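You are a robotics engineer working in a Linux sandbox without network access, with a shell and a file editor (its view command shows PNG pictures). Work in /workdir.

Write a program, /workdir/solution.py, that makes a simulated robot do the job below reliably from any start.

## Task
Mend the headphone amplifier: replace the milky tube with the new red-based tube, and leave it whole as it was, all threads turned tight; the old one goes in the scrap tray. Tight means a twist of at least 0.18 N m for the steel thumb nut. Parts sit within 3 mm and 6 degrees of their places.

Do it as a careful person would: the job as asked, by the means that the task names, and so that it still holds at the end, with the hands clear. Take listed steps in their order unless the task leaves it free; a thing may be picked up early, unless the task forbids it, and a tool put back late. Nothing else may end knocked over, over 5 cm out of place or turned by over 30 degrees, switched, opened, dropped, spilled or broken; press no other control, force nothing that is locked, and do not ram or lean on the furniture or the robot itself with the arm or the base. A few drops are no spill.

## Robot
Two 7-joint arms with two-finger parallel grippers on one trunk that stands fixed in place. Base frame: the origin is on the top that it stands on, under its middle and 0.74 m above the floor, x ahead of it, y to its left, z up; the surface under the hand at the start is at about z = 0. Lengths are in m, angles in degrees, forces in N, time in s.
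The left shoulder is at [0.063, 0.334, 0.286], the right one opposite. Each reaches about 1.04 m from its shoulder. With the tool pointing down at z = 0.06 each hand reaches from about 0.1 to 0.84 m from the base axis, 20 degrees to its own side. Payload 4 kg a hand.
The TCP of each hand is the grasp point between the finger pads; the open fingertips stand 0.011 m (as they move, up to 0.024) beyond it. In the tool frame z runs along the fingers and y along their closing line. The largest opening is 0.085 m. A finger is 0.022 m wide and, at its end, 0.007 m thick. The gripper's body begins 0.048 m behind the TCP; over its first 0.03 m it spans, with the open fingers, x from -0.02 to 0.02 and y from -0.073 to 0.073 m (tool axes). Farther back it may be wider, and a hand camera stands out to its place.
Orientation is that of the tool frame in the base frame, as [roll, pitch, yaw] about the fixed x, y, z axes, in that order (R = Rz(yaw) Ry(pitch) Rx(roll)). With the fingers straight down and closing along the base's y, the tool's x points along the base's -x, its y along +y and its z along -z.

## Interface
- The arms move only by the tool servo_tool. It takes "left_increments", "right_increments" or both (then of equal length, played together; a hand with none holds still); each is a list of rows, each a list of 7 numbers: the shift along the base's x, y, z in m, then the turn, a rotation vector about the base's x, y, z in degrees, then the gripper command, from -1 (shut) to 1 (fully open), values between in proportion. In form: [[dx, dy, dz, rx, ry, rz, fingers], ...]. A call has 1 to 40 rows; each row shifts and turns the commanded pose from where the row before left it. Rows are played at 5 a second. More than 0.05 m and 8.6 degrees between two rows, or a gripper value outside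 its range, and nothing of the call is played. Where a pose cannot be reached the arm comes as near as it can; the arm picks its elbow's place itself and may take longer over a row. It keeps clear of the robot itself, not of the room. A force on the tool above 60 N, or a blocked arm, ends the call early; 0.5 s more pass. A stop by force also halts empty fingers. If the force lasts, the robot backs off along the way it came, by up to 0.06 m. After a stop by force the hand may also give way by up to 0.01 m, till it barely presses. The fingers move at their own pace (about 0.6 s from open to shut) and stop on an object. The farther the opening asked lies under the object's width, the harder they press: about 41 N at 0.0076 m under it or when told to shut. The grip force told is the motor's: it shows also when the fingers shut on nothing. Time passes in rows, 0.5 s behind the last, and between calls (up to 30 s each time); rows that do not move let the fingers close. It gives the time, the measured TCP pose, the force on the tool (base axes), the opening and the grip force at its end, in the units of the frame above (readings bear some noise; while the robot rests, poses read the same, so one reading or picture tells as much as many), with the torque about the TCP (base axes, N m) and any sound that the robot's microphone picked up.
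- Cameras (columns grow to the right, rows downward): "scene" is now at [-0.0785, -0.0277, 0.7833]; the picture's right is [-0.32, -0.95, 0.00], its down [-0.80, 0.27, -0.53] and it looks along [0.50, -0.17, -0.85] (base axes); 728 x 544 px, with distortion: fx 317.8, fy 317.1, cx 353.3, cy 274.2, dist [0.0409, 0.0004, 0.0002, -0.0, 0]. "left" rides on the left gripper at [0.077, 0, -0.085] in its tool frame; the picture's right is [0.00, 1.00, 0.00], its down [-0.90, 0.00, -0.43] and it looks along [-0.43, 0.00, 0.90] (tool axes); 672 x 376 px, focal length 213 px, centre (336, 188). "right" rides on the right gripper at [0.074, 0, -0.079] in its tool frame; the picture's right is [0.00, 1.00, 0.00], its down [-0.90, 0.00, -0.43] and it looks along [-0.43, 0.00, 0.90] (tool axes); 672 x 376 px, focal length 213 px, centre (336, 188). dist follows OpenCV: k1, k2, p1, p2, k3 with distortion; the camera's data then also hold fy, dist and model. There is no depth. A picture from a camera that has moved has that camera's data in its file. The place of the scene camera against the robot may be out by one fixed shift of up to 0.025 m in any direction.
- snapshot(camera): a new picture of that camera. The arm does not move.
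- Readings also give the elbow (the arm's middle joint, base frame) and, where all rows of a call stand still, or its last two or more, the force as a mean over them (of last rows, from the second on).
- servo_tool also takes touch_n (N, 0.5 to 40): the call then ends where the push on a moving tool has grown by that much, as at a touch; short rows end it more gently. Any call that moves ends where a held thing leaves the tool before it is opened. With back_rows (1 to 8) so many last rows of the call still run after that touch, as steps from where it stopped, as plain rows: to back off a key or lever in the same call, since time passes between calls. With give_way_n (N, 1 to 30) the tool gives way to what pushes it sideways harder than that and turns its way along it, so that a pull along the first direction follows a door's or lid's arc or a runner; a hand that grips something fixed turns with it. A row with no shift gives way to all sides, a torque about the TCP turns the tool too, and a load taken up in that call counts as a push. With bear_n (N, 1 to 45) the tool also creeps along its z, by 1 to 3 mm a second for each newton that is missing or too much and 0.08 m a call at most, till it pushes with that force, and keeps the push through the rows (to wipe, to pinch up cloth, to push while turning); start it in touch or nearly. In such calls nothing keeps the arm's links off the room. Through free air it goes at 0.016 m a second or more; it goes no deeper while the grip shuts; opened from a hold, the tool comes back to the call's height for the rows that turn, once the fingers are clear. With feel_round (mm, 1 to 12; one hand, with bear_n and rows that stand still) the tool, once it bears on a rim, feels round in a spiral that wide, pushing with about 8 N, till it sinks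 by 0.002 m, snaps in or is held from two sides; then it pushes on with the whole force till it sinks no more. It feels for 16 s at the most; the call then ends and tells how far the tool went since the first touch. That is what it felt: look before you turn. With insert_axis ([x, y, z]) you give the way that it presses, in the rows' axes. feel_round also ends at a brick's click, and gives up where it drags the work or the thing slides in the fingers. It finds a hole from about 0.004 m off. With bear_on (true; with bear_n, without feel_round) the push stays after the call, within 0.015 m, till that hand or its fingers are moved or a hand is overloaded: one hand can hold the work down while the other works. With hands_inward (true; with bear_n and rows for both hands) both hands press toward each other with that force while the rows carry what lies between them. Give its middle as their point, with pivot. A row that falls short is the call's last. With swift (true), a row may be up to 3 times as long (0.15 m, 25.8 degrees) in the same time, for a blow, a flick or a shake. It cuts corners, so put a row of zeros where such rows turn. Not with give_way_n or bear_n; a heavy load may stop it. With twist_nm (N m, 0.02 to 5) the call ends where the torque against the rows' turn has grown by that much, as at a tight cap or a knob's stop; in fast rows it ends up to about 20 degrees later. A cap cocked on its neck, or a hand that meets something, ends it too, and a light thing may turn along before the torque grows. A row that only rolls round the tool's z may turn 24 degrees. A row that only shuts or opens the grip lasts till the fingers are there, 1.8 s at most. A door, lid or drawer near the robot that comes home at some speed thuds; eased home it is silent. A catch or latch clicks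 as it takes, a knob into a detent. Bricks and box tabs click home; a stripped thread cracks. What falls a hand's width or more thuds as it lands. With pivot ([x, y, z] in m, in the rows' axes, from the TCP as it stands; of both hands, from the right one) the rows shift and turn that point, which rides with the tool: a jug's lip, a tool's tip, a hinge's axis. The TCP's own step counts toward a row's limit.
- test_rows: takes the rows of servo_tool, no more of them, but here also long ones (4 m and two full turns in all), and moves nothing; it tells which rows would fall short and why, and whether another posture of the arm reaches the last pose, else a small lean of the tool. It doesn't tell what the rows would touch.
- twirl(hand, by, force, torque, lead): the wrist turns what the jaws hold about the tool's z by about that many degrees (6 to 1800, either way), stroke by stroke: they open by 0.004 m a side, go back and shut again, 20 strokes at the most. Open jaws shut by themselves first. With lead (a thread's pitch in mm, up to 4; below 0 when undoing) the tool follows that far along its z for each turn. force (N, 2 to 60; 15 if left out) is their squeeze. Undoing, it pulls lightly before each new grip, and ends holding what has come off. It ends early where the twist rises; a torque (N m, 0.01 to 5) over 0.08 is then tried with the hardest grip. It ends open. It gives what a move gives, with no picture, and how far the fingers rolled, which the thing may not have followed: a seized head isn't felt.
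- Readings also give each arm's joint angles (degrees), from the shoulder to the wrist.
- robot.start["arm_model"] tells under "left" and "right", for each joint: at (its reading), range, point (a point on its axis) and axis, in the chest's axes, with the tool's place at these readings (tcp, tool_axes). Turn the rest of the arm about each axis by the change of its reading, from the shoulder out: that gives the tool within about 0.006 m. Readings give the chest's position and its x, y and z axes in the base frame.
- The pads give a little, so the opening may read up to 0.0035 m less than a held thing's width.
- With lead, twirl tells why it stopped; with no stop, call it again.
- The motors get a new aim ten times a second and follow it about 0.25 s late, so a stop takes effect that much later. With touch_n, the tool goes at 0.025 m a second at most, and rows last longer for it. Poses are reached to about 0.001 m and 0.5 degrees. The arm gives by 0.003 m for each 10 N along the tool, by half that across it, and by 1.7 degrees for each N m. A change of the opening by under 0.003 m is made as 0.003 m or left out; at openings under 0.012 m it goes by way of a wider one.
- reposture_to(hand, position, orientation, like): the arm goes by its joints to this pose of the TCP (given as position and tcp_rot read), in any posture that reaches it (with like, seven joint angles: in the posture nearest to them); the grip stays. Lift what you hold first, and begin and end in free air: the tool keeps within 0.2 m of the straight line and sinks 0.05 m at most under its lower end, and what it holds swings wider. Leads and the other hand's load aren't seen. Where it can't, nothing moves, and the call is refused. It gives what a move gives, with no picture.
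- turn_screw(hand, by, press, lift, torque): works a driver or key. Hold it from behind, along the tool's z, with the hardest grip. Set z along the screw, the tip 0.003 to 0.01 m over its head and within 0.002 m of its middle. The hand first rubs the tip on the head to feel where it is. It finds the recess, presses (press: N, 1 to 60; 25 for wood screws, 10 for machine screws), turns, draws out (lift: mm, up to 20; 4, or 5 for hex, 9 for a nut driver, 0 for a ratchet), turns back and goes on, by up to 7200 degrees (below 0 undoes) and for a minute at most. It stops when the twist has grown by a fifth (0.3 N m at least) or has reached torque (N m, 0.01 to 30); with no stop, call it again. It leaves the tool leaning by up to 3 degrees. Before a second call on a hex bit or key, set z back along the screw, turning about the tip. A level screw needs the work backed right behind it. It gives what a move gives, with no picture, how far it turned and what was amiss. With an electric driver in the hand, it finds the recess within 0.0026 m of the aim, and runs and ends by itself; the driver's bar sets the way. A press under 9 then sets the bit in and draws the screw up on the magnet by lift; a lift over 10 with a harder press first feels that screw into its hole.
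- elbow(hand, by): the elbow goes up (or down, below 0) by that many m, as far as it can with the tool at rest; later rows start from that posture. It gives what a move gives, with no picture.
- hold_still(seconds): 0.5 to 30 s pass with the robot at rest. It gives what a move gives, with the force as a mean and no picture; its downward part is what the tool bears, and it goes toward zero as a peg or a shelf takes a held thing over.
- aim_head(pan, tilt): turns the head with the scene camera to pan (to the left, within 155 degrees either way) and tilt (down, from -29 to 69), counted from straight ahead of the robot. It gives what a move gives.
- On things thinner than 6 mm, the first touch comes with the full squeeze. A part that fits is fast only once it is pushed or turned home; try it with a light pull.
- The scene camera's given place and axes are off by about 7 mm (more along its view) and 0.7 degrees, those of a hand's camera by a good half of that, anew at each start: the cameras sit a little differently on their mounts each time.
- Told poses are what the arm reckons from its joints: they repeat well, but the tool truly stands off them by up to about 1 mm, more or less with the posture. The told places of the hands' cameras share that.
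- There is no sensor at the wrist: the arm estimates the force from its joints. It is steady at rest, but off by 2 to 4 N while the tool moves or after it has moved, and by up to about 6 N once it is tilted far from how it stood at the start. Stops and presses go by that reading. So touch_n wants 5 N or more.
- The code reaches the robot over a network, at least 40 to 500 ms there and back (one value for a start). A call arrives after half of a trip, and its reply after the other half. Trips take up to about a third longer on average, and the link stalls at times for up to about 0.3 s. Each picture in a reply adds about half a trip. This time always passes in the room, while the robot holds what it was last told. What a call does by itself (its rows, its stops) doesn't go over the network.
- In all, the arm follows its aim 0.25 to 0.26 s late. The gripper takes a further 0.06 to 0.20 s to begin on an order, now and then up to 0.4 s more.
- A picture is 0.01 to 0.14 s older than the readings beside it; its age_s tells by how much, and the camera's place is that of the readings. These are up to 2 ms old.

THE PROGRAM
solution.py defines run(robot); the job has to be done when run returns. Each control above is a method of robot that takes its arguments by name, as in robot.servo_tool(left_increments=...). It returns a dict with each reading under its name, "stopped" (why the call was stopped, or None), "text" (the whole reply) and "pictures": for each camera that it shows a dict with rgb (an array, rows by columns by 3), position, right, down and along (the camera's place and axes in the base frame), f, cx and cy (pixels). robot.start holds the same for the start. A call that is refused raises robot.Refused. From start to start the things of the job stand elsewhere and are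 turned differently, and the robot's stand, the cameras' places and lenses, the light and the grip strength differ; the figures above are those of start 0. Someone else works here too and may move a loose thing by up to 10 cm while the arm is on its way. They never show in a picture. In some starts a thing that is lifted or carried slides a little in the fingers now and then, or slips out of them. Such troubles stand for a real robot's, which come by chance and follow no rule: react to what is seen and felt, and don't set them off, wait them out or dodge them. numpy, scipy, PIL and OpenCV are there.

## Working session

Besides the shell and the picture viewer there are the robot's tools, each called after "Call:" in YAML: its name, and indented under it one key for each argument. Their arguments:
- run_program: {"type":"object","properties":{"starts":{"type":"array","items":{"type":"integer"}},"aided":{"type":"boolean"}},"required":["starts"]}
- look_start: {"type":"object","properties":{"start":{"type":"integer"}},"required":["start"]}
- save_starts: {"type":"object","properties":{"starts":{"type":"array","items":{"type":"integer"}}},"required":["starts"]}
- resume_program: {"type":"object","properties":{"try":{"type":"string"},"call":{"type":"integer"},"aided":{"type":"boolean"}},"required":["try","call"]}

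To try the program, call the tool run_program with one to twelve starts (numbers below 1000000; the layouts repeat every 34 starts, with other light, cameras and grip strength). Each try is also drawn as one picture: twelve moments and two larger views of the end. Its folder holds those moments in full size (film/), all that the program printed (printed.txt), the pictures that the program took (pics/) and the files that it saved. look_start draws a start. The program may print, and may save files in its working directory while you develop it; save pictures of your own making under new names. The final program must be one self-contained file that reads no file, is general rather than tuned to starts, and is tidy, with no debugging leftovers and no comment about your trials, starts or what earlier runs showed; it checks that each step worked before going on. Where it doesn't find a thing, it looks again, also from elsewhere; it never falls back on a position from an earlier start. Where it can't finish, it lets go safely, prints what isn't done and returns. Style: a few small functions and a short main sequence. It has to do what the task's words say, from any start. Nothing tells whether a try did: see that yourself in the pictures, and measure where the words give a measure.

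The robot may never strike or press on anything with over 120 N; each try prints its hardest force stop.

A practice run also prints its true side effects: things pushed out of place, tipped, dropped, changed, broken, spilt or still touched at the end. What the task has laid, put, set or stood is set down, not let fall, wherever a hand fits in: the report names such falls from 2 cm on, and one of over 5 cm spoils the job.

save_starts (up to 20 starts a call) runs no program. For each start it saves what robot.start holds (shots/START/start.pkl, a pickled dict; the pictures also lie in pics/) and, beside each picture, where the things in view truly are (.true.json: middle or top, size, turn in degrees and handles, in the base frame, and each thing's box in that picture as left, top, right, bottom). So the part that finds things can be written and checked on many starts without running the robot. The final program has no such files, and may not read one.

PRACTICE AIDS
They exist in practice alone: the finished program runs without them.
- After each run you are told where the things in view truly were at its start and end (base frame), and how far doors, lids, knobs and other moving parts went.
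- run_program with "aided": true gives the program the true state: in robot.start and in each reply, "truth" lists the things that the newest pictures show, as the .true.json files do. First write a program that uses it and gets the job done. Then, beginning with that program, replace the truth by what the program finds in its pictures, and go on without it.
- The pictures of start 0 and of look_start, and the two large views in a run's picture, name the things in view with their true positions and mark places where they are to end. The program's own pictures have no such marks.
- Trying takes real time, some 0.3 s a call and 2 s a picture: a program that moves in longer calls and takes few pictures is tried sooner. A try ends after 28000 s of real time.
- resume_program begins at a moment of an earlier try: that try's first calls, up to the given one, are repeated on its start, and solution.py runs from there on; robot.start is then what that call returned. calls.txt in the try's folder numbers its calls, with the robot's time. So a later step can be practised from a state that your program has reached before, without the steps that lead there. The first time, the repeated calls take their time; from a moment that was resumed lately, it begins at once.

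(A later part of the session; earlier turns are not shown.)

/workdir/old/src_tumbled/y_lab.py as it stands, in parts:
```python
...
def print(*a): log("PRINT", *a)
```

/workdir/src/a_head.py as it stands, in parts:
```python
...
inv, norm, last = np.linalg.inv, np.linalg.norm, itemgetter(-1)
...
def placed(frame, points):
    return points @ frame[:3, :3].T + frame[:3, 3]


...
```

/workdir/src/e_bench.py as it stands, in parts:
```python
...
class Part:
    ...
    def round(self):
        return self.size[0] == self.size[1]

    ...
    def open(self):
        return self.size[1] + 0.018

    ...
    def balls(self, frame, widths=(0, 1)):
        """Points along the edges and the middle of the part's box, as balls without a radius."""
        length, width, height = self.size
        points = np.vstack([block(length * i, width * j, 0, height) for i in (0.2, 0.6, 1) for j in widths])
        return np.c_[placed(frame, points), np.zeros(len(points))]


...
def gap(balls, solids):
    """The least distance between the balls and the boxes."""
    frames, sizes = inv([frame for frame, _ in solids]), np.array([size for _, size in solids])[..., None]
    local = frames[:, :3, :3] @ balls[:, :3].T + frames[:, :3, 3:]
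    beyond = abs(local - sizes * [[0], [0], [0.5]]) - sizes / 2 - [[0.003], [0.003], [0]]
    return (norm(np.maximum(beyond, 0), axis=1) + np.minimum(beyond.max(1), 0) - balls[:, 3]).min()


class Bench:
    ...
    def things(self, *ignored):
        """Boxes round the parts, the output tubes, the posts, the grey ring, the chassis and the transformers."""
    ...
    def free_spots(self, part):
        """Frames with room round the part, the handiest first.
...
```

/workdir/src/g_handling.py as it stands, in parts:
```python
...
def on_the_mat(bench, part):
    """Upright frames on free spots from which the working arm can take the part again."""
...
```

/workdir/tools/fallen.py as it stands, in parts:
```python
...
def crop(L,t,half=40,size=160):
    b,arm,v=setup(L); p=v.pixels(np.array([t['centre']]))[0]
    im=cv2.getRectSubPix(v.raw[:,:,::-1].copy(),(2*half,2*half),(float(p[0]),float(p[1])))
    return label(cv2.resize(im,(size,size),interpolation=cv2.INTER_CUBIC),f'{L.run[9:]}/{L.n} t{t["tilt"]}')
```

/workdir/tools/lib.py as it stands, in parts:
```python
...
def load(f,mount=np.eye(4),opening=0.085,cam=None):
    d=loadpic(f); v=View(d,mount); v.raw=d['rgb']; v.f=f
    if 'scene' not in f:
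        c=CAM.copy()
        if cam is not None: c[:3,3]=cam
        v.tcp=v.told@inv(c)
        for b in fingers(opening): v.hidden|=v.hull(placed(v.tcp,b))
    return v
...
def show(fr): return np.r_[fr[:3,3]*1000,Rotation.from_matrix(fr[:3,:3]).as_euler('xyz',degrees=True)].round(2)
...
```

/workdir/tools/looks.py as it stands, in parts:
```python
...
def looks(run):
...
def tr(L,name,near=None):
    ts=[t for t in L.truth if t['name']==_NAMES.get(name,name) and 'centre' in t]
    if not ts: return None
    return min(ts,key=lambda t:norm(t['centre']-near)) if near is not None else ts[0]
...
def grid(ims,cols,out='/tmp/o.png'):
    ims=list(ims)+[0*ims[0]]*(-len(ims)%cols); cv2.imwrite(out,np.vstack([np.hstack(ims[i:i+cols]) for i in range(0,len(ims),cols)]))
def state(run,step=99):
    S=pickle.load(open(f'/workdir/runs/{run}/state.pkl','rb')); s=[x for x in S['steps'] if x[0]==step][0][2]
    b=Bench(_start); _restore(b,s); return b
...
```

```bash
cd /workdir && cat src/x_debug.py; echo -------; cat /tmp/collect.py; echo ------; cat src/x_collect.py | head -5; cat tools/build.sh; echo -----; cat /tmp/t8.py; echo ----; cat /tmp/t9.py; echo; cat tools/looks.py
```

```text
# ================================================================ development hooks
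import time as _time, traceback as _tb, pickle as _pickle, warnings as _w, copy as _copy, os as _os
_w.simplefilter("ignore")
np.set_printoptions(precision=4, suppress=True, linewidth=200)
_LOG = open("log.txt", "w")
_S = {"n": 0, "t": 0, "truth": [], "bench": None, "pic": 0, "looks": [], "steps": [], "step": 0, "depth": 0}
_RESUME = None
_STOP = 99
def log(*a):
    _print(f"[{_S['t']:.0f}]", *a, file=_LOG, flush=True)
_STD = ('time_s', 'left_', 'right_', 'chest', 'head pan', 'left joints', 'right joints', 'truth', 'every row')
def _state(b):
    if b is None: return None
    things = [b.amp] + b.parts
    return dict(board=b.board, cage_spot=b.cage_spot, clutter=list(b.clutter), arm=b.arm and b.arm.side, busy=b.busy and b.busy.side,
                parts={p.name: (p.frame, p.seated) for p in things},
                arms={a.side: dict(mount=a.mount, opening=a.opening, load=a.load and a.load.name, hold=a.hold,
                                   reply={k: v for k, v in a.reply.items() if k.startswith(("left_", "right_"))}) for a in b.arms})
def _restore(b, s):
    by = {p.name: p for p in [b.amp] + b.parts}; arms = {a.side: a for a in b.arms}
    b.board, b.cage_spot, b.arm, b.busy = s["board"], s["cage_spot"], arms.get(s["arm"]), arms.get(s["busy"])
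    b.clutter = s.get("clutter", [])
    for n, (f, seated) in s["parts"].items(): by[n].frame, by[n].seated = f, seated
    for side, d in s["arms"].items():
        a = arms[side]; a.mount, a.opening, a.load, a.hold, a.reply = d["mount"], d["opening"], by.get(d["load"]), d["hold"], d["reply"]
class _Proxy:
    def __init__(s, r): s._r = r; s.start = r.start; s.Refused = r.Refused
    def __getattr__(s, name):
        def call(**k):
            r = getattr(s._r, name)(**k); _S["n"] += 1; _S["t"] = r.get("time_s", _S["t"])
            if name == "snapshot":
                _S["truth"] = r.get("truth", []); _S["pic"] += 1
                _S["looks"].append(dict(camera=k["camera"], t=_S["t"], truth=_S["truth"], state=_state(_S["bench"]), where=[f.name for f in _tb.extract_stack() if f.name not in ("g", "call", "look")][-3:]))
            b = _S["bench"]; arm = b and b.busy
            if arm and arm.load and arm.hold is not None and f"{arm.side}_position" in r:
                c = placed(pose(*r[f"{arm.side}_position"], *r[f"{arm.side}_tcp_rot"][::-1]) @ inv(arm.hold), np.array([0, 0, arm.load.size[2] / 2]))
                ts = [t for t in r.get("truth", []) if t["name"] == _NAMES[arm.load.name] and "centre" in t]
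                if ts:
                    t = min(ts, key=lambda t: norm(t["centre"] - c)); d = (t["centre"] - c) * 1000
                    if norm(d - _S.get("d", 0)) > 3 and _S.get("dn", 0) < 400:
                        _S["d"], _S["dn"] = d, _S.get("dn", 0) + 1; log("   slide", name, arm.load.name, d.round(), "tilt", t["tilt"], "z", round(c[2], 3))
            else: _S["d"] = 0
            extra = [l[:160] for l in r["text"].split("\n") if not l.startswith(_STD) and name != "snapshot" and "asked" not in l]
            if extra and (name, extra[0][:70]) != _S.get("said") and name != "elbow":
                _S["said"] = name, extra[0][:70]
                h = "left" if "left_increments" in k or k.get("hand") == "left" else "right"
                log("   !", name, extra, r.get(h + "_position"), r.get(h + "_ft_force"), r.get(h + "_grip_width"))
            return r
        return call
_NAMES = {"amplifier": "headphone amplifier", "scrap tray": "scrap tray", "cage": "tube cage", "retainer bar": "retainer bar", "shield": "tube shield",
          "milky tube": "milky tube", "new tube": "red-based tube", "left thumb nut": "steel thumb nut", "right thumb nut": "steel thumb nut"}
def _sh(f): return None if f is None else " ".join(f"{v:.1f}" for v in f[:3, 3] * 1000) + " / " + " ".join(f"{v:.0f}" for v in Rotation.from_matrix(f[:3, :3]).as_euler("xyz", degrees=True))
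def _loc(f): return None if f is None else _sh(inv(_S["bench"].board) @ f)
def _err(part, frame):
    c = placed(frame, np.array([0, 0.032, 0.0845] if part.name == "amplifier" else [0, 0, part.size[2] / 2]))
    ts = [t for t in _S["truth"] if t["name"] == _NAMES[part.name] and "centre" in t]
    if not ts: return ""
    t = min(ts, key=lambda t: norm(t["centre"] - c))
    return f"err {((c - t['centre']) * 1000).round(1)}" + ("" if part.round else f" yaw {wrapped(heading(frame[:3, 0]) - t['yaw']):.1f}") + (f" tilt {t['tilt']}" if t["tilt"] else "")
def _wrap(name, before=None, after=None):
    if name not in globals(): return
    f = globals()[name]
    def g(*a, **k):
        if _RESUME and _S["step"] < _RESUME[0]: return None
        if before: before(*a, **k)
        t = _time.process_time(); r = f(*a, **k)
        if after: after(r, _time.process_time() - t, *a, **k)
        return r
    globals()[name] = g
def _cpu(dt): return f"cpu {dt:.1f}" if dt > 1 else ""
def _fit_after(r, dt, views, shapes, frame, *a, **k):
    b = _S["bench"]
    if len(views) > 1: log("survey", len(views), _sh(r[0]), _sh(r[1]), round(r[2], 2))
_wrap("fit", after=_fit_after)
_wrap("check_hold", after=lambda r, dt, arm, *a, **k: log(f"     #{_S['pic']} held", arm.load.name, "d", _sh(inv(arm.hold)), _err(arm.load, arm.carried), "w", arm.reading("grip_width")))
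_wrap("standing", after=lambda r, dt, b, v, part, *a: log(f"     #{_S['pic']} standing", part.name, f"sup {r[1]:.2f}", _loc(r[0]), _err(part, r[0]), _cpu(dt)))
_wrap("refit_tube", after=lambda r, dt, b, v, t, f: r[1] > 0.2 and log(f"     #{_S['pic']} tube", f"{r[1]:.2f}", _loc(r[0]), _err(t, r[0])))
_wrap("plan", after=lambda r, dt, b, arm, part, goals, most=0, holds=plain_holds: log("  plan", arm.side, part.name, goals.__name__, most, holds.__name__[:5], None if r is None else _loc(r[0]) + " hold " + _sh(r[1]), _cpu(dt)))
_wrap("take", after=lambda r, dt, b, arm, part, hold: log("  took", arm.reading("grip_width"), arm.reading("finger_force"), "q", arm.reading("joint angles").round(), "F", arm.reading("ft_force")))
_wrap("let_go", before=lambda b, arm, frame: log("  let go", arm.load.name, _loc(arm.tcp @ inv(arm.hold)), "F", arm.reading("ft_force"), "w", arm.reading("grip_width")))
_wrap("twists", after=lambda r, dt, arm: log("   twist", f"mean {np.mean(r):.2f} top {np.mean(r[-2:]):.2f}"))
_wrap("comes_free", after=lambda r, dt, arm: log("   free?", r, round(arm.tcp[2, 3], 4), arm.reading("ft_force")))
_move = Arm.move
def _logged_move(arm, target, step=0.04, **k):
    start = arm.tcp; r = _move(arm, target, step, **k)
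    if k and arm.load: log("   push", r, "from", _sh(inv(_S["bench"].amp.frame) @ start @ inv(arm.hold)), "to", _sh(inv(_S["bench"].amp.frame) @ arm.tcp @ inv(arm.hold)), "F", arm.reading("ft_force"))
    return r
Arm.move = _logged_move
def _step(name):
    if name not in globals(): return
    f = globals()[name]
    def g(bench, *a, **k):
        if _S["depth"]: return f(bench, *a, **k)
        _S["step"] += 1
        if _S["step"] > _STOP: raise Trouble("practice stop")
        if _RESUME:
            if _S["step"] < _RESUME[0]: return []
            if _S["step"] == _RESUME[0]: _restore(bench, _pickle.loads(_RESUME[1]))
        _S["steps"].append((_S["step"], _S["t"], _state(bench), _S["n"]))
        log("STEP", _S["step"], name, *[p.name for p in a if isinstance(p, Part)]); _S["depth"] = 1
        try: return f(bench, *a, **k)
        finally: _S["depth"] = 0
    globals()[name] = g
for _n in ("survey", "find_new_tube", "stand_up", "tighten", "find", "transfer", "inspect"): _step(_n)
_print = print
def print(*a):
    log("PRINT", *a)
    if a[0] != "twist" and not a[0].startswith("Done"): _print(*[str(x)[:70] for x in a[a[0].startswith("Trying"):]])
_Bench = Bench
def Bench(robot):
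    _S["bench"] = _Bench(robot); return _S["bench"]
_run = run
def run(robot):
    try:
        _run(_Proxy(robot))
    except Exception:
        log(_tb.format_exc()); _print(_tb.format_exc()[-200:])
    _S["steps"].append((99, _S["t"], _state(_S["bench"])))
    _pickle.dump({k: _S[k] for k in ("looks", "steps")}, open("state.pkl", "wb"))
    _print("end", _S["step"], "cpu", round(_time.process_time()))
-------


# ================================================================ labelled pictures of tumbled parts
_rng = np.random.default_rng()
_DATA = []
_locate = locate
def locate(bench, arm, part, radius=0.13):
    return True if not part.upright and part.shapes is not TUBE else _locate(bench, arm, part, radius)
def _shots(bench, part, n):
    arm = bench.arm; c = placed(part.frame, np.array([0, 0, part.size[2] / 2])); got = [0, 0]
    for k in range(40):
        close = got[0] >= n
        if got[1] >= n: break
        yaw = arm.facing(c) + _rng.uniform(-110, 110); j = _rng.uniform(-0.004, 0.004, 2) if close else _rng.uniform(-0.03, 0.03, 2)
        tcp = downward(*(c[:2] + j), _rng.choice([0.08, 0.11, 0.14]), yaw) @ pose(x=-_rng.choice([0.05, 0.075])) if close else downward(*(c[:2] + j), 0.22, yaw) @ pose(x=-_rng.choice([-0.04, 0, 0.03]))
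        if bench.room(arm, tcp, arm.opening, bench.solids()) > 0.01 and visit(bench, arm, tcp):
            arm.look(); got[close] += 1
            _DATA.append(dict(pic=_S["pic"], name=part.name, frame=part.frame, close=close))
def _goals(tilt):
    def goals(bench, part):
        spots = bench.free_spots(Part("room", [], (0.07, 0.07, 0.03)) if part.size[2] > 0.02 else Part("room", [], (0.04, 0.04, 0.03)))
        for k in _rng.permutation(len(spots))[:25]:
            h = part.size[0 if tilt == 90 else 2] / 2
            for yaws in _rng.permutation(np.arange(0, 360, 15)).reshape(4, -1):
                yield [pose(*spots[k][:2, 3], BOARD_TOP + h, yaw, tilt) @ pose(z=-part.size[2] / 2) @ turn for yaw in yaws for turn in part.turns]
    return goals
def _holds(along, leans):
    def holds(bench, arm, part):
        return first_that_fit(bench, arm, part, ([crosswise(along, spin, lean, 0, yaw, back) for back in np.arange(0.014, 0.0201, 0.001)]
                                                 for spin, lean, yaw in product(range(0, 360, 30) if part.tilt != 90 else (0,), leans, (0, 180))))
    return holds
def _turn_to(bench, part, tilt):
    low = 180 in (tilt, part.tilt); along = waists(part)[0]
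    found = plan(bench, bench.arm, part, _goals(tilt), 0.95, _holds(part.size[2] - along if low else along, (130, 138, 125) if low else (50, 42, 55)))
    if not found: raise Trouble("no plan")
    take(bench, bench.arm, part, found[1]); bench.arm.move(raised(bench.arm.tcp, 0.025), 0.004)
    bench.travel(bench.arm, hover(found[0] @ found[1])); bench.arm.move(raised(found[0] @ found[1], -0.012), 0.004, touch_n=6)
    f = found[0].copy(); f[:2, 3] = bench.arm.carried[:2, 3]
    let_go(bench, bench.arm, f)
    ts = [t for t in bench.robot.snapshot(camera=bench.arm.side)["truth"] if t["name"] == _NAMES[part.name]]
    c = placed(f, np.array([0, 0, part.size[2] / 2]))
    if ts:
        t = min(ts, key=lambda t: norm(t["centre"] - c)); log("LAB turned", part.name, tilt, "->", t["tilt"], ((t["centre"] - c) * 1000).round())
        if abs(t["tilt"] - tilt) > 10: raise Trouble("tumbled")
        part.frame = moved(f, (t["centre"] - c) * [1, 1, 0])
    if tilt == 90:
        yaw = heading(f[:3, 2]); part.frame = pose(*part.frame[:3, 3], yaw, 90)
def _cycle(bench, part, tilts):
    for tilt in tilts:
        try: _turn_to(bench, part, tilt)
        except Trouble as e:
            log("LAB failed", part.name, part.tilt, tilt, e)
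            if "plan" not in str(e): return
            continue
        _shots(bench, part, 2 if tilt else 1)
def open_the_amplifier(bench):
    bench.cage_spot, _ = plan(bench, bench.arm, bench.cage, on_the_mat) or (None, None)
    for part in bench.nuts: transfer(bench, part, on_the_mat)
    for part in bench.nuts: _cycle(bench, part, (90, 180, 90, 0, 90, 0))
    for part in (bench.cage, bench.bar, bench.shield): transfer(bench, part, on_the_mat)
    _cycle(bench, bench.shield, (90, 180, 90, 0, 90, 0))
    raise Trouble("lab over")
_run2 = run
def run(robot):
    _run2(robot); _pickle.dump(_DATA, open("data.pkl", "wb"))
def print(*a): log("PRINT", *a)
------
class View:
    def __init__(s,p,m): pass
def run(robot):
    arms=[Arm(robot,'left'),Arm(robot,'right')]
    for a in arms:
#!/bin/sh
cd /workdir
if [ "$1" = final ]; then cat src/[a-h]_*.py > solution.py; else cat src/[a-h]_*.py src/x_debug.py > solution.py; fi
python3 -m pyflakes solution.py 2>/dev/null; python3 -m py_compile solution.py; rm -rf __pycache__; wc -l solution.py
-----
exec(open('/workdir/tools/fallen.py').read())
from multiprocessing import Pool
thin=lambda r,z:ring(r,z,z+0.0001)
flats=np.array([[-0.0125 if abs(y)<0.005 else -0.009,y,z] for y in (-0.0092,-0.0034,0.0034,0.0092) for z in (0.004,0.015)])
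V={'steel thumb nut':{
 'u':(0,NUT),
 'i0':TUMBLED_NUT[1],
 'i1':(180,[(thin(0.0032,0),dark),(thin(0.0126,0.004),bright)]),
 'l0':TUMBLED_NUT[0],
 'l1':(90,[(ring(0.0126,0.004,0.015),bright),(ring(0.006,0,0.004),bright)]),
 'l2':(90,[(flats,bright),(ring(0.0126,0.004,0.015),bright),(ring(0.006,0,0.004),ANY)]),
 },
 'tube shield':{
 'u':(0,SHIELD),
 'i0':TUMBLED_SHIELD[1],
 'i1':(180,[(thin(0.0175,0),dark),(ring(0.019,0,0.076),ANY)]),
 'l0':TUMBLED_SHIELD[0],
 'l1':(90,[(ring(0.019,0,0.076),bright)]),
 'l2':(90,[(block(0.0001,0.016,0,0.076,x=-0.018),bright),(ring(0.019,0,0.076),ANY)]),
 }}
def one(k):
    L,n,t=A[k]; b,arm,v=setup(L); p=[q for q in b.parts if q.name==n][0]; rng=np.random.default_rng(k)
    v=v.without(placed(b.board, ring(0.022, BOARD_TOP, 0.022) + [*GREY_RING, 0]),*(w.box() for w in b.parts if w.shapes is p.shapes and w is not p))
    p.frame=pose(*(np.array(t['centre'][:2])+rng.uniform(-0.03,0.03,2)),0); r={}
    for key,(tilt,shapes) in V[t['name']].items():
        f,s=standing(b,v,p,0.13,tilt,shapes); r[key]=(float(s),float(norm(placed(f,np.array([0,0,p.size[2]/2]))-t['centre'])*1000))
    return t['name'],t['tilt'],f'{L.run[9:]}/{L.n}',r
A=[x for nm in V for x in samples(RUNS,nm) if min(abs(x[2]['tilt']-q) for q in (0,90,180))<8]
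if __name__=='__main__':
    with Pool(2) as P: R=P.map(one,range(len(A)))
    pickle.dump(R,open('/tmp/R.pkl','wb'))
----
import pickle,numpy as np,collections
R=pickle.load(open('/tmp/R.pkl','rb'))
for nm in ('steel thumb nut','tube shield'):
    for T in (0,90,180):
        rs=[r for n,t,_,r in R if n==nm and abs(t-T)<8]; print(nm,T,len(rs))
        for k in rs[0]:
            s=np.array([r[k][0] for r in rs]); e=np.array([r[k][1] for r in rs]); d=s-np.array([r['u'][0] for r in rs])
            print('   ',k,'sup',np.percentile(s,[5,25,50,75,95]).round(2),'near',round((e<3.5).mean(),2),'minus u',np.percentile(d,[5,25,50,75,95]).round(2))

exec(open('/workdir/tools/offline.py').read())
import warnings; warnings.simplefilter('ignore')
_src=open('/workdir/src/x_debug.py').read()
exec(_src[_src.index('def _restore'):_src.index('class _Proxy')]); exec(_src[_src.index('_NAMES ='):_src.index('def _sh(')])
class Look: pass
_start=R(0)
def looks(run):
    d=f'/workdir/runs/{run}'; S=pickle.load(open(d+'/state.pkl','rb'))
    files=[f for f in sorted(glob.glob(d+'/pics/*.png'),key=lambda f:int(f.split('/')[-1].split('_')[0])) if not f.split('/')[-1].startswith('000_')]
    snaps=[l.split()[0] for l in open(d+'/calls.txt') if 'snapshot' in l]
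    byn={int(f.split('/')[-1].split('_')[0]):f for f in files}
    out=[]
    for i,(l,f) in enumerate(zip(S['looks'],files)):
        L=Look(); L.n=i+1; L.run=run; L.f=f; L.__dict__.update(l); out.append(L)
    if len(files)!=len(S['looks']): print('!!',run,len(files),len(S['looks']))
    return out
def setup(L):
    b=Bench(_start); _restore(b,L.state); d=loadpic(L.f)
    if L.camera=='scene': v=View(d); arm=None
    else:
        arm=b.arms[L.camera=='right']; v=View(d,arm.mount)
        for c in fingers(arm.reading('grip_width')): v.hidden|=v.hull(placed(arm.tcp,c))
    v.raw=d['rgb']; return b,arm,v
def tr(L,name,near=None):
    ts=[t for t in L.truth if t['name']==_NAMES.get(name,name) and 'centre' in t]
    if not ts: return None
    return min(ts,key=lambda t:norm(t['centre']-near)) if near is not None else ts[0]
def label(im,t):
    cv2.putText(im,t,(3,14),0,0.5,(0,255,255),1); return im
def grid(ims,cols,out='/tmp/o.png'):
    ims=list(ims)+[0*ims[0]]*(-len(ims)%cols); cv2.imwrite(out,np.vstack([np.hstack(ims[i:i+cols]) for i in range(0,len(ims),cols)]))
def state(run,step=99):
    S=pickle.load(open(f'/workdir/runs/{run}/state.pkl','rb')); s=[x for x in S['steps'] if x[0]==step][0][2]
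    b=Bench(_start); _restore(b,s); return b
def why(b,arm,tcp,opening=0.05,*ign):
    balls=hand_balls(opening); balls[:,:3]=placed(tcp,balls[:,:3]); j=arm.joints(tcp)
    return f"{show(inv(b.board)@tcp).round()} gap {gap(balls,b.solids(*ign))*1000:.1f} low {(balls[:,2]-balls[:,3]).min()*1000:.0f} q {j.round()}"
```

```bash
cd /workdir && for s in 0 1 2 3 4 10; do echo == $s; grep -h -E "LAB|PRINT|Traceback|Error" runs/052_start$s/log.txt | cut -c1-150; python3 -c "
import pickle;D=pickle.load(open('runs/052_start$s/data.pkl','rb'));print(len(D))"; done; cat tools/fallen.py; cat old/src_tumbled/y_lab.py
```

```text
== 0
[509] LAB turned left thumb nut 90 -> 90 [0. 0. 0.]
[525] LAB failed left thumb nut 90 180 no plan
[554] LAB turned left thumb nut 90 -> 90 [ 0. -0.  0.]
[612] LAB turned left thumb nut 0 -> 0 [0. 1. 0.]
[627] LAB failed left thumb nut 0 90 no plan
[627] LAB failed left thumb nut 0 0 no plan
[676] LAB turned right thumb nut 90 -> 90 [ 0. -1.  0.]
[690] LAB failed right thumb nut 90 180 no plan
[726] LAB turned right thumb nut 90 -> 90 [-0. -0.  0.]
[753] LAB failed right thumb nut 90 0 no plan
[846] LAB turned right thumb nut 90 -> 90 [-1. -0.  0.]
[897] LAB turned right thumb nut 0 -> 0 [-0. -1.  0.]
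[1039] LAB turned shield 90 -> 90 [-0. -3.  0.]
[1064] LAB failed shield 90 180 no plan
[1098] LAB turned shield 90 -> 90 [-0.  0. -1.]
[1147] LAB turned shield 0 -> 0 [-1. -1.  0.]
[1197] LAB turned shield 90 -> 90 [3. 2. 0.]
[1254] LAB turned shield 0 -> 0 [-1. -1.  0.]
[1262] PRINT Stopped: lab over. Not done: open the amplifier, scrap the milky tube, put the new tube in, close the amplifier, screw both nuts tight.
40
== 1
[478] LAB turned left thumb nut 90 -> 90 [ 1. -1.  0.]
[493] LAB failed left thumb nut 90 180 no plan
[523] LAB turned left thumb nut 90 -> 90 [1. 1. 0.]
[577] LAB turned left thumb nut 0 -> 0 [-0. -0.  0.]
[600] LAB failed left thumb nut 0 90 the left thumb nut slipped out of the fingers
[636] LAB turned right thumb nut 90 -> 90 [-0. -1.  0.]
[658] LAB failed right thumb nut 90 180 no plan
[703] LAB turned right thumb nut 90 -> 90 [ 1. -1.  0.]
[761] LAB turned right thumb nut 0 -> 0 [ 0. -1.  0.]
[811] LAB turned right thumb nut 90 -> 90 [ 1. -0.  0.]
[867] LAB turned right thumb nut 0 -> 0 [-1. -0.  0.]
[998] LAB turned shield 90 -> 90 [ 0. -0. -1.]
[1019] LAB failed shield 90 180 no plan
[1052] LAB turned shield 90 -> 90 [ 2.  1. -1.]
[1098] LAB turned shield 0 -> 0 [-1.  1.  0.]
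[1141] LAB turned shield 90 -> 90 [-1.  0. -1.]
[1191] LAB turned shield 0 -> 0 [-2. -1.  0.]
[1200] PRINT Stopped: lab over. Not done: open the amplifier, scrap the milky tube, put the new tube in, close the amplifier, screw both nuts tight.
42
== 2
[452] LAB turned left thumb nut 90 -> 90 [-0. -0.  0.]
[471] LAB failed left thumb nut 90 180 no plan
[503] LAB turned left thumb nut 90 -> 90 [ 0. -0.  0.]
[562] LAB turned left thumb nut 0 -> 0 [-1. -1.  0.]
[606] LAB turned left thumb nut 90 -> 90 [ 0. -1.  0.]
[655] LAB turned left thumb nut 0 -> 0 [1. 0. 0.]
[704] LAB turned right thumb nut 90 -> 90 [-0.  1.  0.]
[727] LAB failed right thumb nut 90 180 no plan
[758] LAB turned right thumb nut 90 -> 90 [-0.  1.  0.]
[813] LAB turned right thumb nut 0 -> 0 [-0.  0.  0.]
[862] LAB turned right thumb nut 90 -> 90 [2. 1. 0.]
[917] LAB turned right thumb nut 0 -> 0 [0. 0. 0.]
[928] PRINT Trying again: there is no way to move the cage
[928] PRINT Trying again: there is no way to move the cage
[928] PRINT Trying again: there is no way to move the cage
[928] PRINT Trying again: there is no way to move the cage
[928] PRINT Trying again: there is no way to move the cage
[928] PRINT Trying again: there is no way to move the cage
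[928] PRINT Trying again: there is no way to move the cage
[928] PRINT Trying again: there is no way to move the cage
[928] PRINT Trying again: there is no way to move the cage
[928] PRINT Trying again: there is no way to move the cage
[928] PRINT Trying again: there is no way to move the cage
[928] PRINT Trying again: there is no way to move the cage
[928] PRINT Stopped: the cage could not be put on the mat. Not done: open the amplifier, scrap the milky tube, put the new tube in, close the amplifie
32
== 3
[431] LAB failed left thumb nut 0 90 no plan
[431] LAB failed left thumb nut 0 180 no plan
[431] LAB failed left thumb nut 0 90 no plan
[431] LAB failed left thumb nut 0 0 no plan
[431] LAB failed left thumb nut 0 90 no plan
[431] LAB failed left thumb nut 0 0 no plan
[479] LAB turned right thumb nut 90 -> 90 [-0. -1.  0.]
[501] LAB failed right thumb nut 90 180 no plan
[532] LAB turned right thumb nut 90 -> 90 [0. 1. 0.]
[584] LAB turned right thumb nut 0 -> 0 [-1. -1.  0.]
[628] LAB turned right thumb nut 90 -> 90 [ 0. -3.  0.]
[681] LAB turned right thumb nut 0 -> 0 [-0. -0.  0.]
[812] LAB turned shield 90 -> 90 [-0. -3.  0.]
[832] LAB failed shield 90 180 no plan
[841] LAB failed shield 90 90 the fingers met something on their way to the shield
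[841] PRINT Stopped: lab over. Not done: open the amplifier, scrap the milky tube, put the new tube in, close the amplifier, screw both nuts tight.
20
== 4
[491] LAB turned left thumb nut 90 -> 90 [-0. -0.  0.]
[506] LAB failed left thumb nut 90 180 no plan
[545] LAB turned left thumb nut 90 -> 90 [-0.  0.  0.]
[624] LAB turned left thumb nut 0 -> 0 [ 0. -0.  0.]
[678] LAB turned left thumb nut 90 -> 90 [-2.  0.  0.]
[728] LAB turned left thumb nut 0 -> 0 [ 1. -1.  0.]
[775] LAB turned right thumb nut 90 -> 90 [-3.  4.  0.]
[790] LAB failed right thumb nut 90 180 no plan
[825] LAB turned right thumb nut 90 -> 90 [-1.  1.  0.]
[873] LAB turned right thumb nut 0 -> 0 [ 0. -0.  0.]
[916] LAB turned right thumb nut 90 -> 90 [-2. -2.  0.]
[974] LAB turned right thumb nut 0 -> 0 [ 1. -1.  0.]
[1122] LAB turned shield 90 -> 90 [ 0. -2.  0.]
[1145] LAB failed shield 90 180 no plan
[1176] LAB turned shield 90 -> 90 [-1.  1.  0.]
[1228] LAB turned shield 0 -> 0 [-0.  0.  0.]
[1279] LAB turned shield 90 -> 90 [8. 8. 0.]
[1338] LAB turned shield 0 -> 0 [-1. -1.  0.]
[1349] PRINT Stopped: lab over. Not done: open the amplifier, scrap the milky tube, put the new tube in, close the amplifier, screw both nuts tight.
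48
== 10
[464] LAB turned left thumb nut 90 -> 90 [ 0. -1.  0.]
[484] LAB failed left thumb nut 90 180 no plan
[518] LAB turned left thumb nut 90 -> 90 [1. 0. 0.]
[539] LAB failed left thumb nut 90 0 no plan
[594] LAB turned left thumb nut 90 -> 90 [-1.  1.  0.]
[652] LAB turned left thumb nut 0 -> 0 [ 1. -1.  0.]
[661] LAB failed right thumb nut 0 90 no plan
[661] LAB failed right thumb nut 0 180 no plan
[661] LAB failed right thumb nut 0 90 no plan
[661] LAB failed right thumb nut 0 0 no plan
[661] LAB failed right thumb nut 0 90 no plan
[661] LAB failed right thumb nut 0 0 no plan
[747] LAB failed shield 0 90 no plan
[747] LAB failed shield 0 180 no plan
[747] LAB failed shield 0 90 no plan
[782] LAB turned shield 0 -> 0 [0. 0. 0.]
[790] LAB failed shield 0 90 no plan
[790] LAB failed shield 0 0 no plan
[790] PRINT Stopped: lab over. Not done: open the amplifier, scrap the milky tube, put the new tube in, close the amplifier, screw both nuts tight.
16
exec(open('/workdir/tools/looks.py').read())
import collections
def samples(runs,name,per=3):
    out=[]
    for run in runs:
        cnt=collections.Counter()
        for L in looks(run):
            if L.camera=='scene' or L.state is None or L.state['board'] is None or 'locate' not in ' '.join(L.where): continue
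            if any(a['load'] for a in L.state['arms'].values()): continue
            for t in L.truth:
                if t['name']==name and 'centre' in t:
                    names=[n for n in L.state['parts'] if _NAMES[n]==name and not L.state['parts'][n][1]]
                    if not names: continue
                    n=min(names,key=lambda n:norm(L.state['parts'][n][0][:2,3]-t['centre'][:2]))
                    if norm(L.state['parts'][n][0][:2,3]-t['centre'][:2])>0.1: continue
                    if any(L.state['parts'][m][1] and norm(L.state['parts'][m][0][:2,3]-t['centre'][:2])<0.01 for m in L.state['parts'] if _NAMES[m]==name): continue
                    a=L.state['arms'][L.camera]['reply']; 
                    if norm(np.array(a[L.camera+'_position'][:2])-t['centre'][:2])>0.16: continue
                    key=(tuple(np.round(t['centre'],2)),t['tilt']//20)
                    pk=(key,tuple(np.round(a[L.camera+'_position'],2)),round(a[L.camera+'_tcp_rot'][2]/20))
                    if cnt[pk] or cnt[key]>=per: continue
                    cnt[key]+=1; cnt[pk]+=1; out.append((L,n,t))
    return out
RUNS=[f'048_start{s}' for s in (0,1,2,3,4,10,11,12)]+['047_start42','047_start45']
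def crop(L,t,half=40,size=160):
    b,arm,v=setup(L); p=v.pixels(np.array([t['centre']]))[0]
    im=cv2.getRectSubPix(v.raw[:,:,::-1].copy(),(2*half,2*half),(float(p[0]),float(p[1])))
    return label(cv2.resize(im,(size,size),interpolation=cv2.INTER_CUBIC),f'{L.run[9:]}/{L.n} t{t["tilt"]}')


# ================================================================ drop experiments
_TRUE = True
_rng = np.random.default_rng()
def _truth_of(bench, part):
    twins = [t.frame[:3, 3] for t in bench.parts if t.shapes is part.shapes and t is not part]
    ts = [t for t in _S["truth"] if t["name"] == _NAMES[part.name] and "centre" in t and all(norm((t["centre"] - w)[:2]) > 0.015 for w in twins)]
    return ts[0] if ts else None
_locate = locate
def locate(bench, arm, part, radius=0.13):
    if not (_TRUE and part.fallen and not part.seated):
        r = _locate(bench, arm, part, radius)
        if part.fallen:
            t = _truth_of(bench, part); log("   LOC", part.name, r, part.tilt, t and t["tilt"], _err(part, part.frame))
        return r
    view = arm.look(); t = _truth_of(bench, part)
    if t is None: return False
    tilt = 90 * round(t["tilt"] / 90); mid = pose(z=part.size[2] / 2)
    if tilt != part.tilt or norm((part.frame @ mid)[:3, 3] - t["centre"]) > 0.008:
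        part.frame = pose(*t["centre"], 0, tilt) @ inv(mid)
    frame, sup = standing(bench, view, part, 0.015 + part.size[2] / 2 * (tilt == 90), tilt, dict(part.tumbled).get(tilt))
    ok = norm((frame @ mid)[:3, 3] - t["centre"]) < 0.005
    if ok: bench.update(part, frame)
    log("   LOC", part.name, ok, tilt, t["tilt"], round(sup, 2))
    return ok
def lab_drop(bench, part, lo, hi):
    arm = bench.arm
    goal, hold = plan(bench, arm, part, on_the_mat)
    take(bench, arm, part, hold)
    arm.move(raised(arm.tcp, 0.025), 0.004)
    seat = bench.amp.frame @ part.seat; way = (goal[:3, 3] - seat[:3, 3]) * [1, 1, 0]; way /= norm(way)
    d = _rng.uniform(lo, hi); p = seat[:3, 3] + way * (d - 0.04)
    bench.travel(arm, downward(*p[:2], 0.195 + part.grip, arm.facing(p)))
    arm.load = None; part.fallen = True; part.frame = pose(*(p + way * 0.04)[:2], 0)
    g = 2 * arm.opening / WIDEST - 1; arm.opening = part.open
    row = [float(x) for x in way * 0.02] + [0, 0, 0]
    arm.reply = bench.robot.servo_tool(**{arm.side + "_increments": [row + [g]] + [row + [2 * part.open / WIDEST - 1]] * 4})
    bench.robot.hold_still(seconds=1)
    for k in range(2):
        with suppress(Trouble):
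            if arrived(bench, part, on_the_mat): break
    t = _truth_of(bench, part)
    log("LAB dropped", part.name, round(d * 1000), "->", t and t["tilt"], t and (placed(inv(bench.board), np.array(t["centre"])) * 1000).round())
    transfer(bench, part, on_the_mat)
    t = _truth_of(bench, part); log("LAB recovered", part.name, t and t["tilt"])
def lab(bench, parts, n, lo, hi):
    parts = list(parts)
    for k in range(n):
        if parts:
            part = parts[k % len(parts)]
            try: lab_drop(bench, part, lo, hi)
            except (Trouble, TypeError) as e:
                log("LAB failed", part.name, e); parts.remove(part)
                with suppress(Trouble): unload(bench)
def mend(bench):
    find_new_tube(bench, survey(bench))
    transfer(bench, bench.new, on_the_mat)
    bench.cage_spot, _ = plan(bench, bench.arm, bench.cage, on_the_mat) or (None, None)
    for part in bench.nuts: transfer(bench, part, on_the_mat)
    lab(bench, bench.nuts, 6, 0.015, 0.06)
    for part in (bench.cage, bench.bar, bench.shield): transfer(bench, part, on_the_mat)
    lab(bench, [bench.shield], 4, 0.06, 0.17)
def print(*a): log("PRINT", *a)
```

```bash
cd /workdir && cat tools/offline.py | head -40; cat > /tmp/t10.py <<'E'
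exec(open('/workdir/tools/looks.py').read())
b=state('052_start2')
for p in b.parts: print(p.name,None if p.frame is None else show(inv(b.board)@p.frame).round(),p.seated)
print('cage spot',show(inv(b.board)@b.cage_spot).round(), b.arm.side, show(b.board).round())
sp=b.free_spots(b.cage); print(len(sp))
for s in sp[:40]: print(show(inv(b.board)@s).round(), round(gap(b.cage.balls(s),b.things(b.cage))*1000))
print(len(list(on_the_mat(b,b.cage))))
E
python3 /tmp/t10.py; grep -A12 "STEP 6" runs/052_start2/log.txt | cut -c1-200
```

```text
exec(open('/workdir/tools/lib.py').read())
import pickle
class R:
    def __init__(s,k): s.start=pickle.load(open(f'/workdir/shots/{k}/start.pkl','rb'))
Arm.can_follow=lambda s,c: True
Bench.use=lambda s,a: None
def tube_truth(k):
    t=truth(k).get('red-based tube')
    return t
def mk(k,noise=0):
    T=truth(k); b=Bench(R(k)); c=T['tube cage']; n=np.random.randn(3)*noise
    b.board=pose(c['centre'][0]+n[0]*0.001,c['centre'][1]+n[1]*0.001,0,c['yaw']+n[2]*0.3); b.update(b.amp,b.board)
    b.tray.frame=b.board@pose(-0.218,-0.008,0.01)
    b.arm=min(b.arms,key=lambda a:abs(norm((b.board[:3,3]-a.shoulder)[:2])-0.44)); return b,T
def draw_map(b,extra=[]):
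    im=np.full((420,760,3),255,np.uint8); f=lambda p:(placed(inv(b.board),p)[:,:2]*[1000,-1000]+[380,280]).astype(np.int32)
    for fr,s in b.solids()+extra:
        cv2.polylines(im,[cv2.convexHull(f(placed(fr,block(*s[:2],0,s[2]))))],True,(0,0,0) if s[2]>0.011 else (200,0,0))
    return im
scrap tray [-218.   -8.   10.    0.    0.   -0.] False
left thumb nut [189. 175.  10.   0.   0.  90.] False
right thumb nut [ 145.   70.   10.    0.    0. -150.] False
cage [ 0. -1. 59.  0.  0.  0.] True
retainer bar [  0.  -1. 138.   0.   0.   0.] True
shield [ 0. -1. 59.  0.  0.  0.] True
milky tube [ 0. -1. 60.  0.  0.  0.] True
new tube [262. 174.  10.   0.   0.  90.] False
cage spot [175.  55.  10.   0.   0. -90.] right [232. 250.   0.   0.   0. -90.]
4
[ 55. 160.  10.   0.   0.  -0.] 22
[ 40. 160.  10.   0.   0.  -0.] 22
[ 25. 160.  10.   0.   0.  -0.] 22
[ 70. 160.  10.   0.   0.  -0.] 14
0
[928] STEP 6 transfer cage
[928]   plan right cage on_the_mat 0.85 plain None 
[928]   plan right cage on_the_mat 0.97 plain None 
[928]   plan left cage on_the_mat 0.85 plain None 
[928]   plan left cage on_the_mat 0.97 plain None 
[928]   plan right cage on_the_mat 0.85 plain None 
[928]   plan right cage on_the_mat 0.97 plain None 
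[928]   plan left cage on_the_mat 0.85 plain None 
[928]   plan left cage on_the_mat 0.97 plain None 
[928]   plan right cage on_the_mat 0.85 cramp None 
[928]   plan right cage on_the_mat 0.97 cramp None 
[928]   plan left cage on_the_mat 0.85 cramp None 
[928]   plan left cage on_the_mat 0.97 cramp None 
```

```bash
cd /workdir && cat > tools/labelled.py <<'E'
exec(open('/workdir/tools/fallen.py').read())
def labelled():
    out=[]
    for s in (0,1,2,3,4,10):
        run=f'052_start{s}'; D=pickle.load(open(f'/workdir/runs/{run}/data.pkl','rb')); Ls=looks(run)
        # the lab's own snapshots are counted in both lists
        for d in D:
            L=Ls[d['pic']-1]; size=0.015 if 'nut' in d['name'] else 0.076
            c=placed(d['frame'],np.array([0,0,size/2])); t=tr(L,d['name'],c)
            if t is None or norm(t['centre']-c)>0.01: continue
            out.append((L,d['name'],t,d))
    return out
E
cat > /tmp/t11.py <<'E'
exec(open('/workdir/tools/labelled.py').read())
A=labelled(); print(len(A))
N=[a for a in A if 'nut' in a[1]]
grid([crop(L,t,30,128) for L,n,t,d in N if d['close']][:60],10)
print(collections.Counter((n[-3:],t['tilt'],d['close']) for L,n,t,d in A))
E
python3 /tmp/t11.py
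```

```text
198
Counter({('nut', 90, False): 56, ('nut', 90, True): 56, ('eld', 90, False): 20, ('eld', 90, True): 20, ('nut', 0, False): 16, ('nut', 0, True): 16, ('eld', 0, False): 7, ('eld', 0, True): 7})
```

View /tmp/o.png

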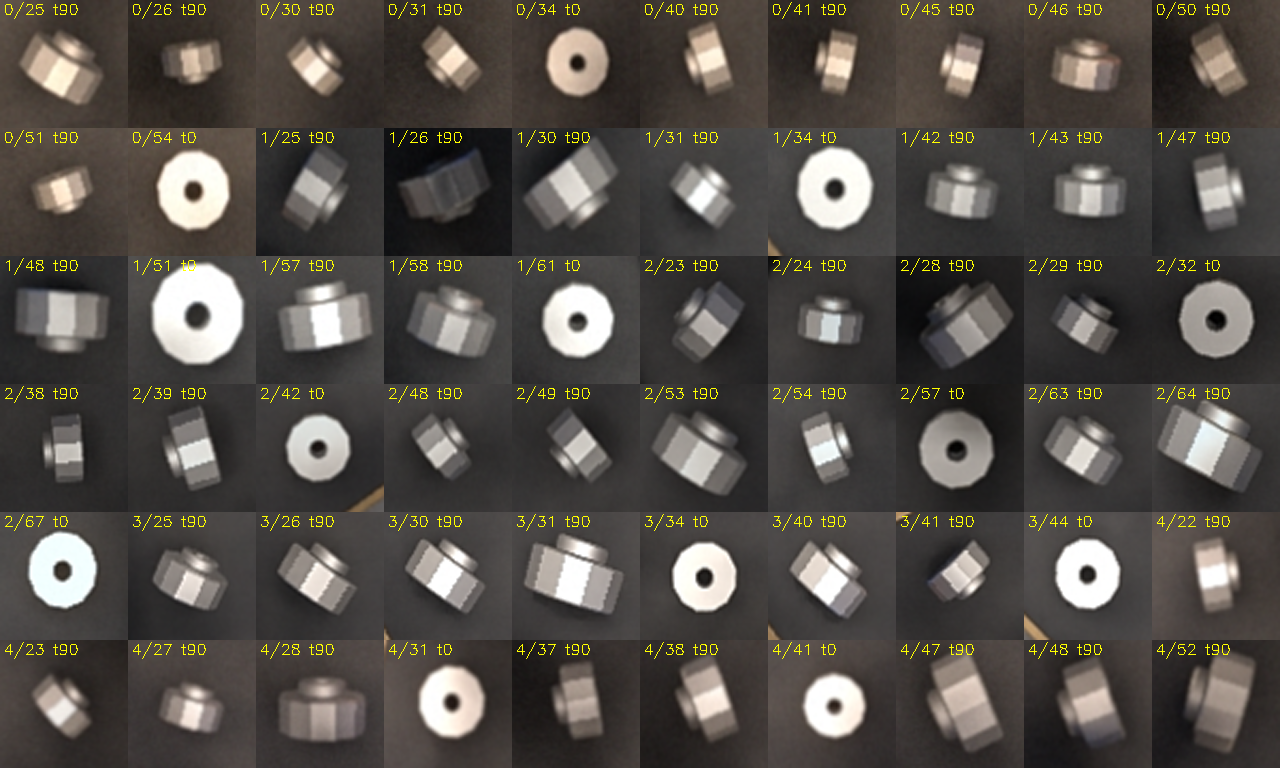

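```bash
cd /workdir && cat > /tmp/t11.py <<'E'
exec(open('/workdir/tools/labelled.py').read())
A=labelled()
N=[a for a in A if 'nut' in a[1]]
S=[a for a in A if 'nut' not in a[1]]
grid([crop(L,t,20,128) for L,n,t,d in N if not d['close']][:40]+[crop(L,t,45,128) for L,n,t,d in S if not d['close']][:10]+[crop(L,t,80,128) for L,n,t,d in S if d['close']][:10],10)
E
python3 /tmp/t11.py
```

```text
(no output)
```

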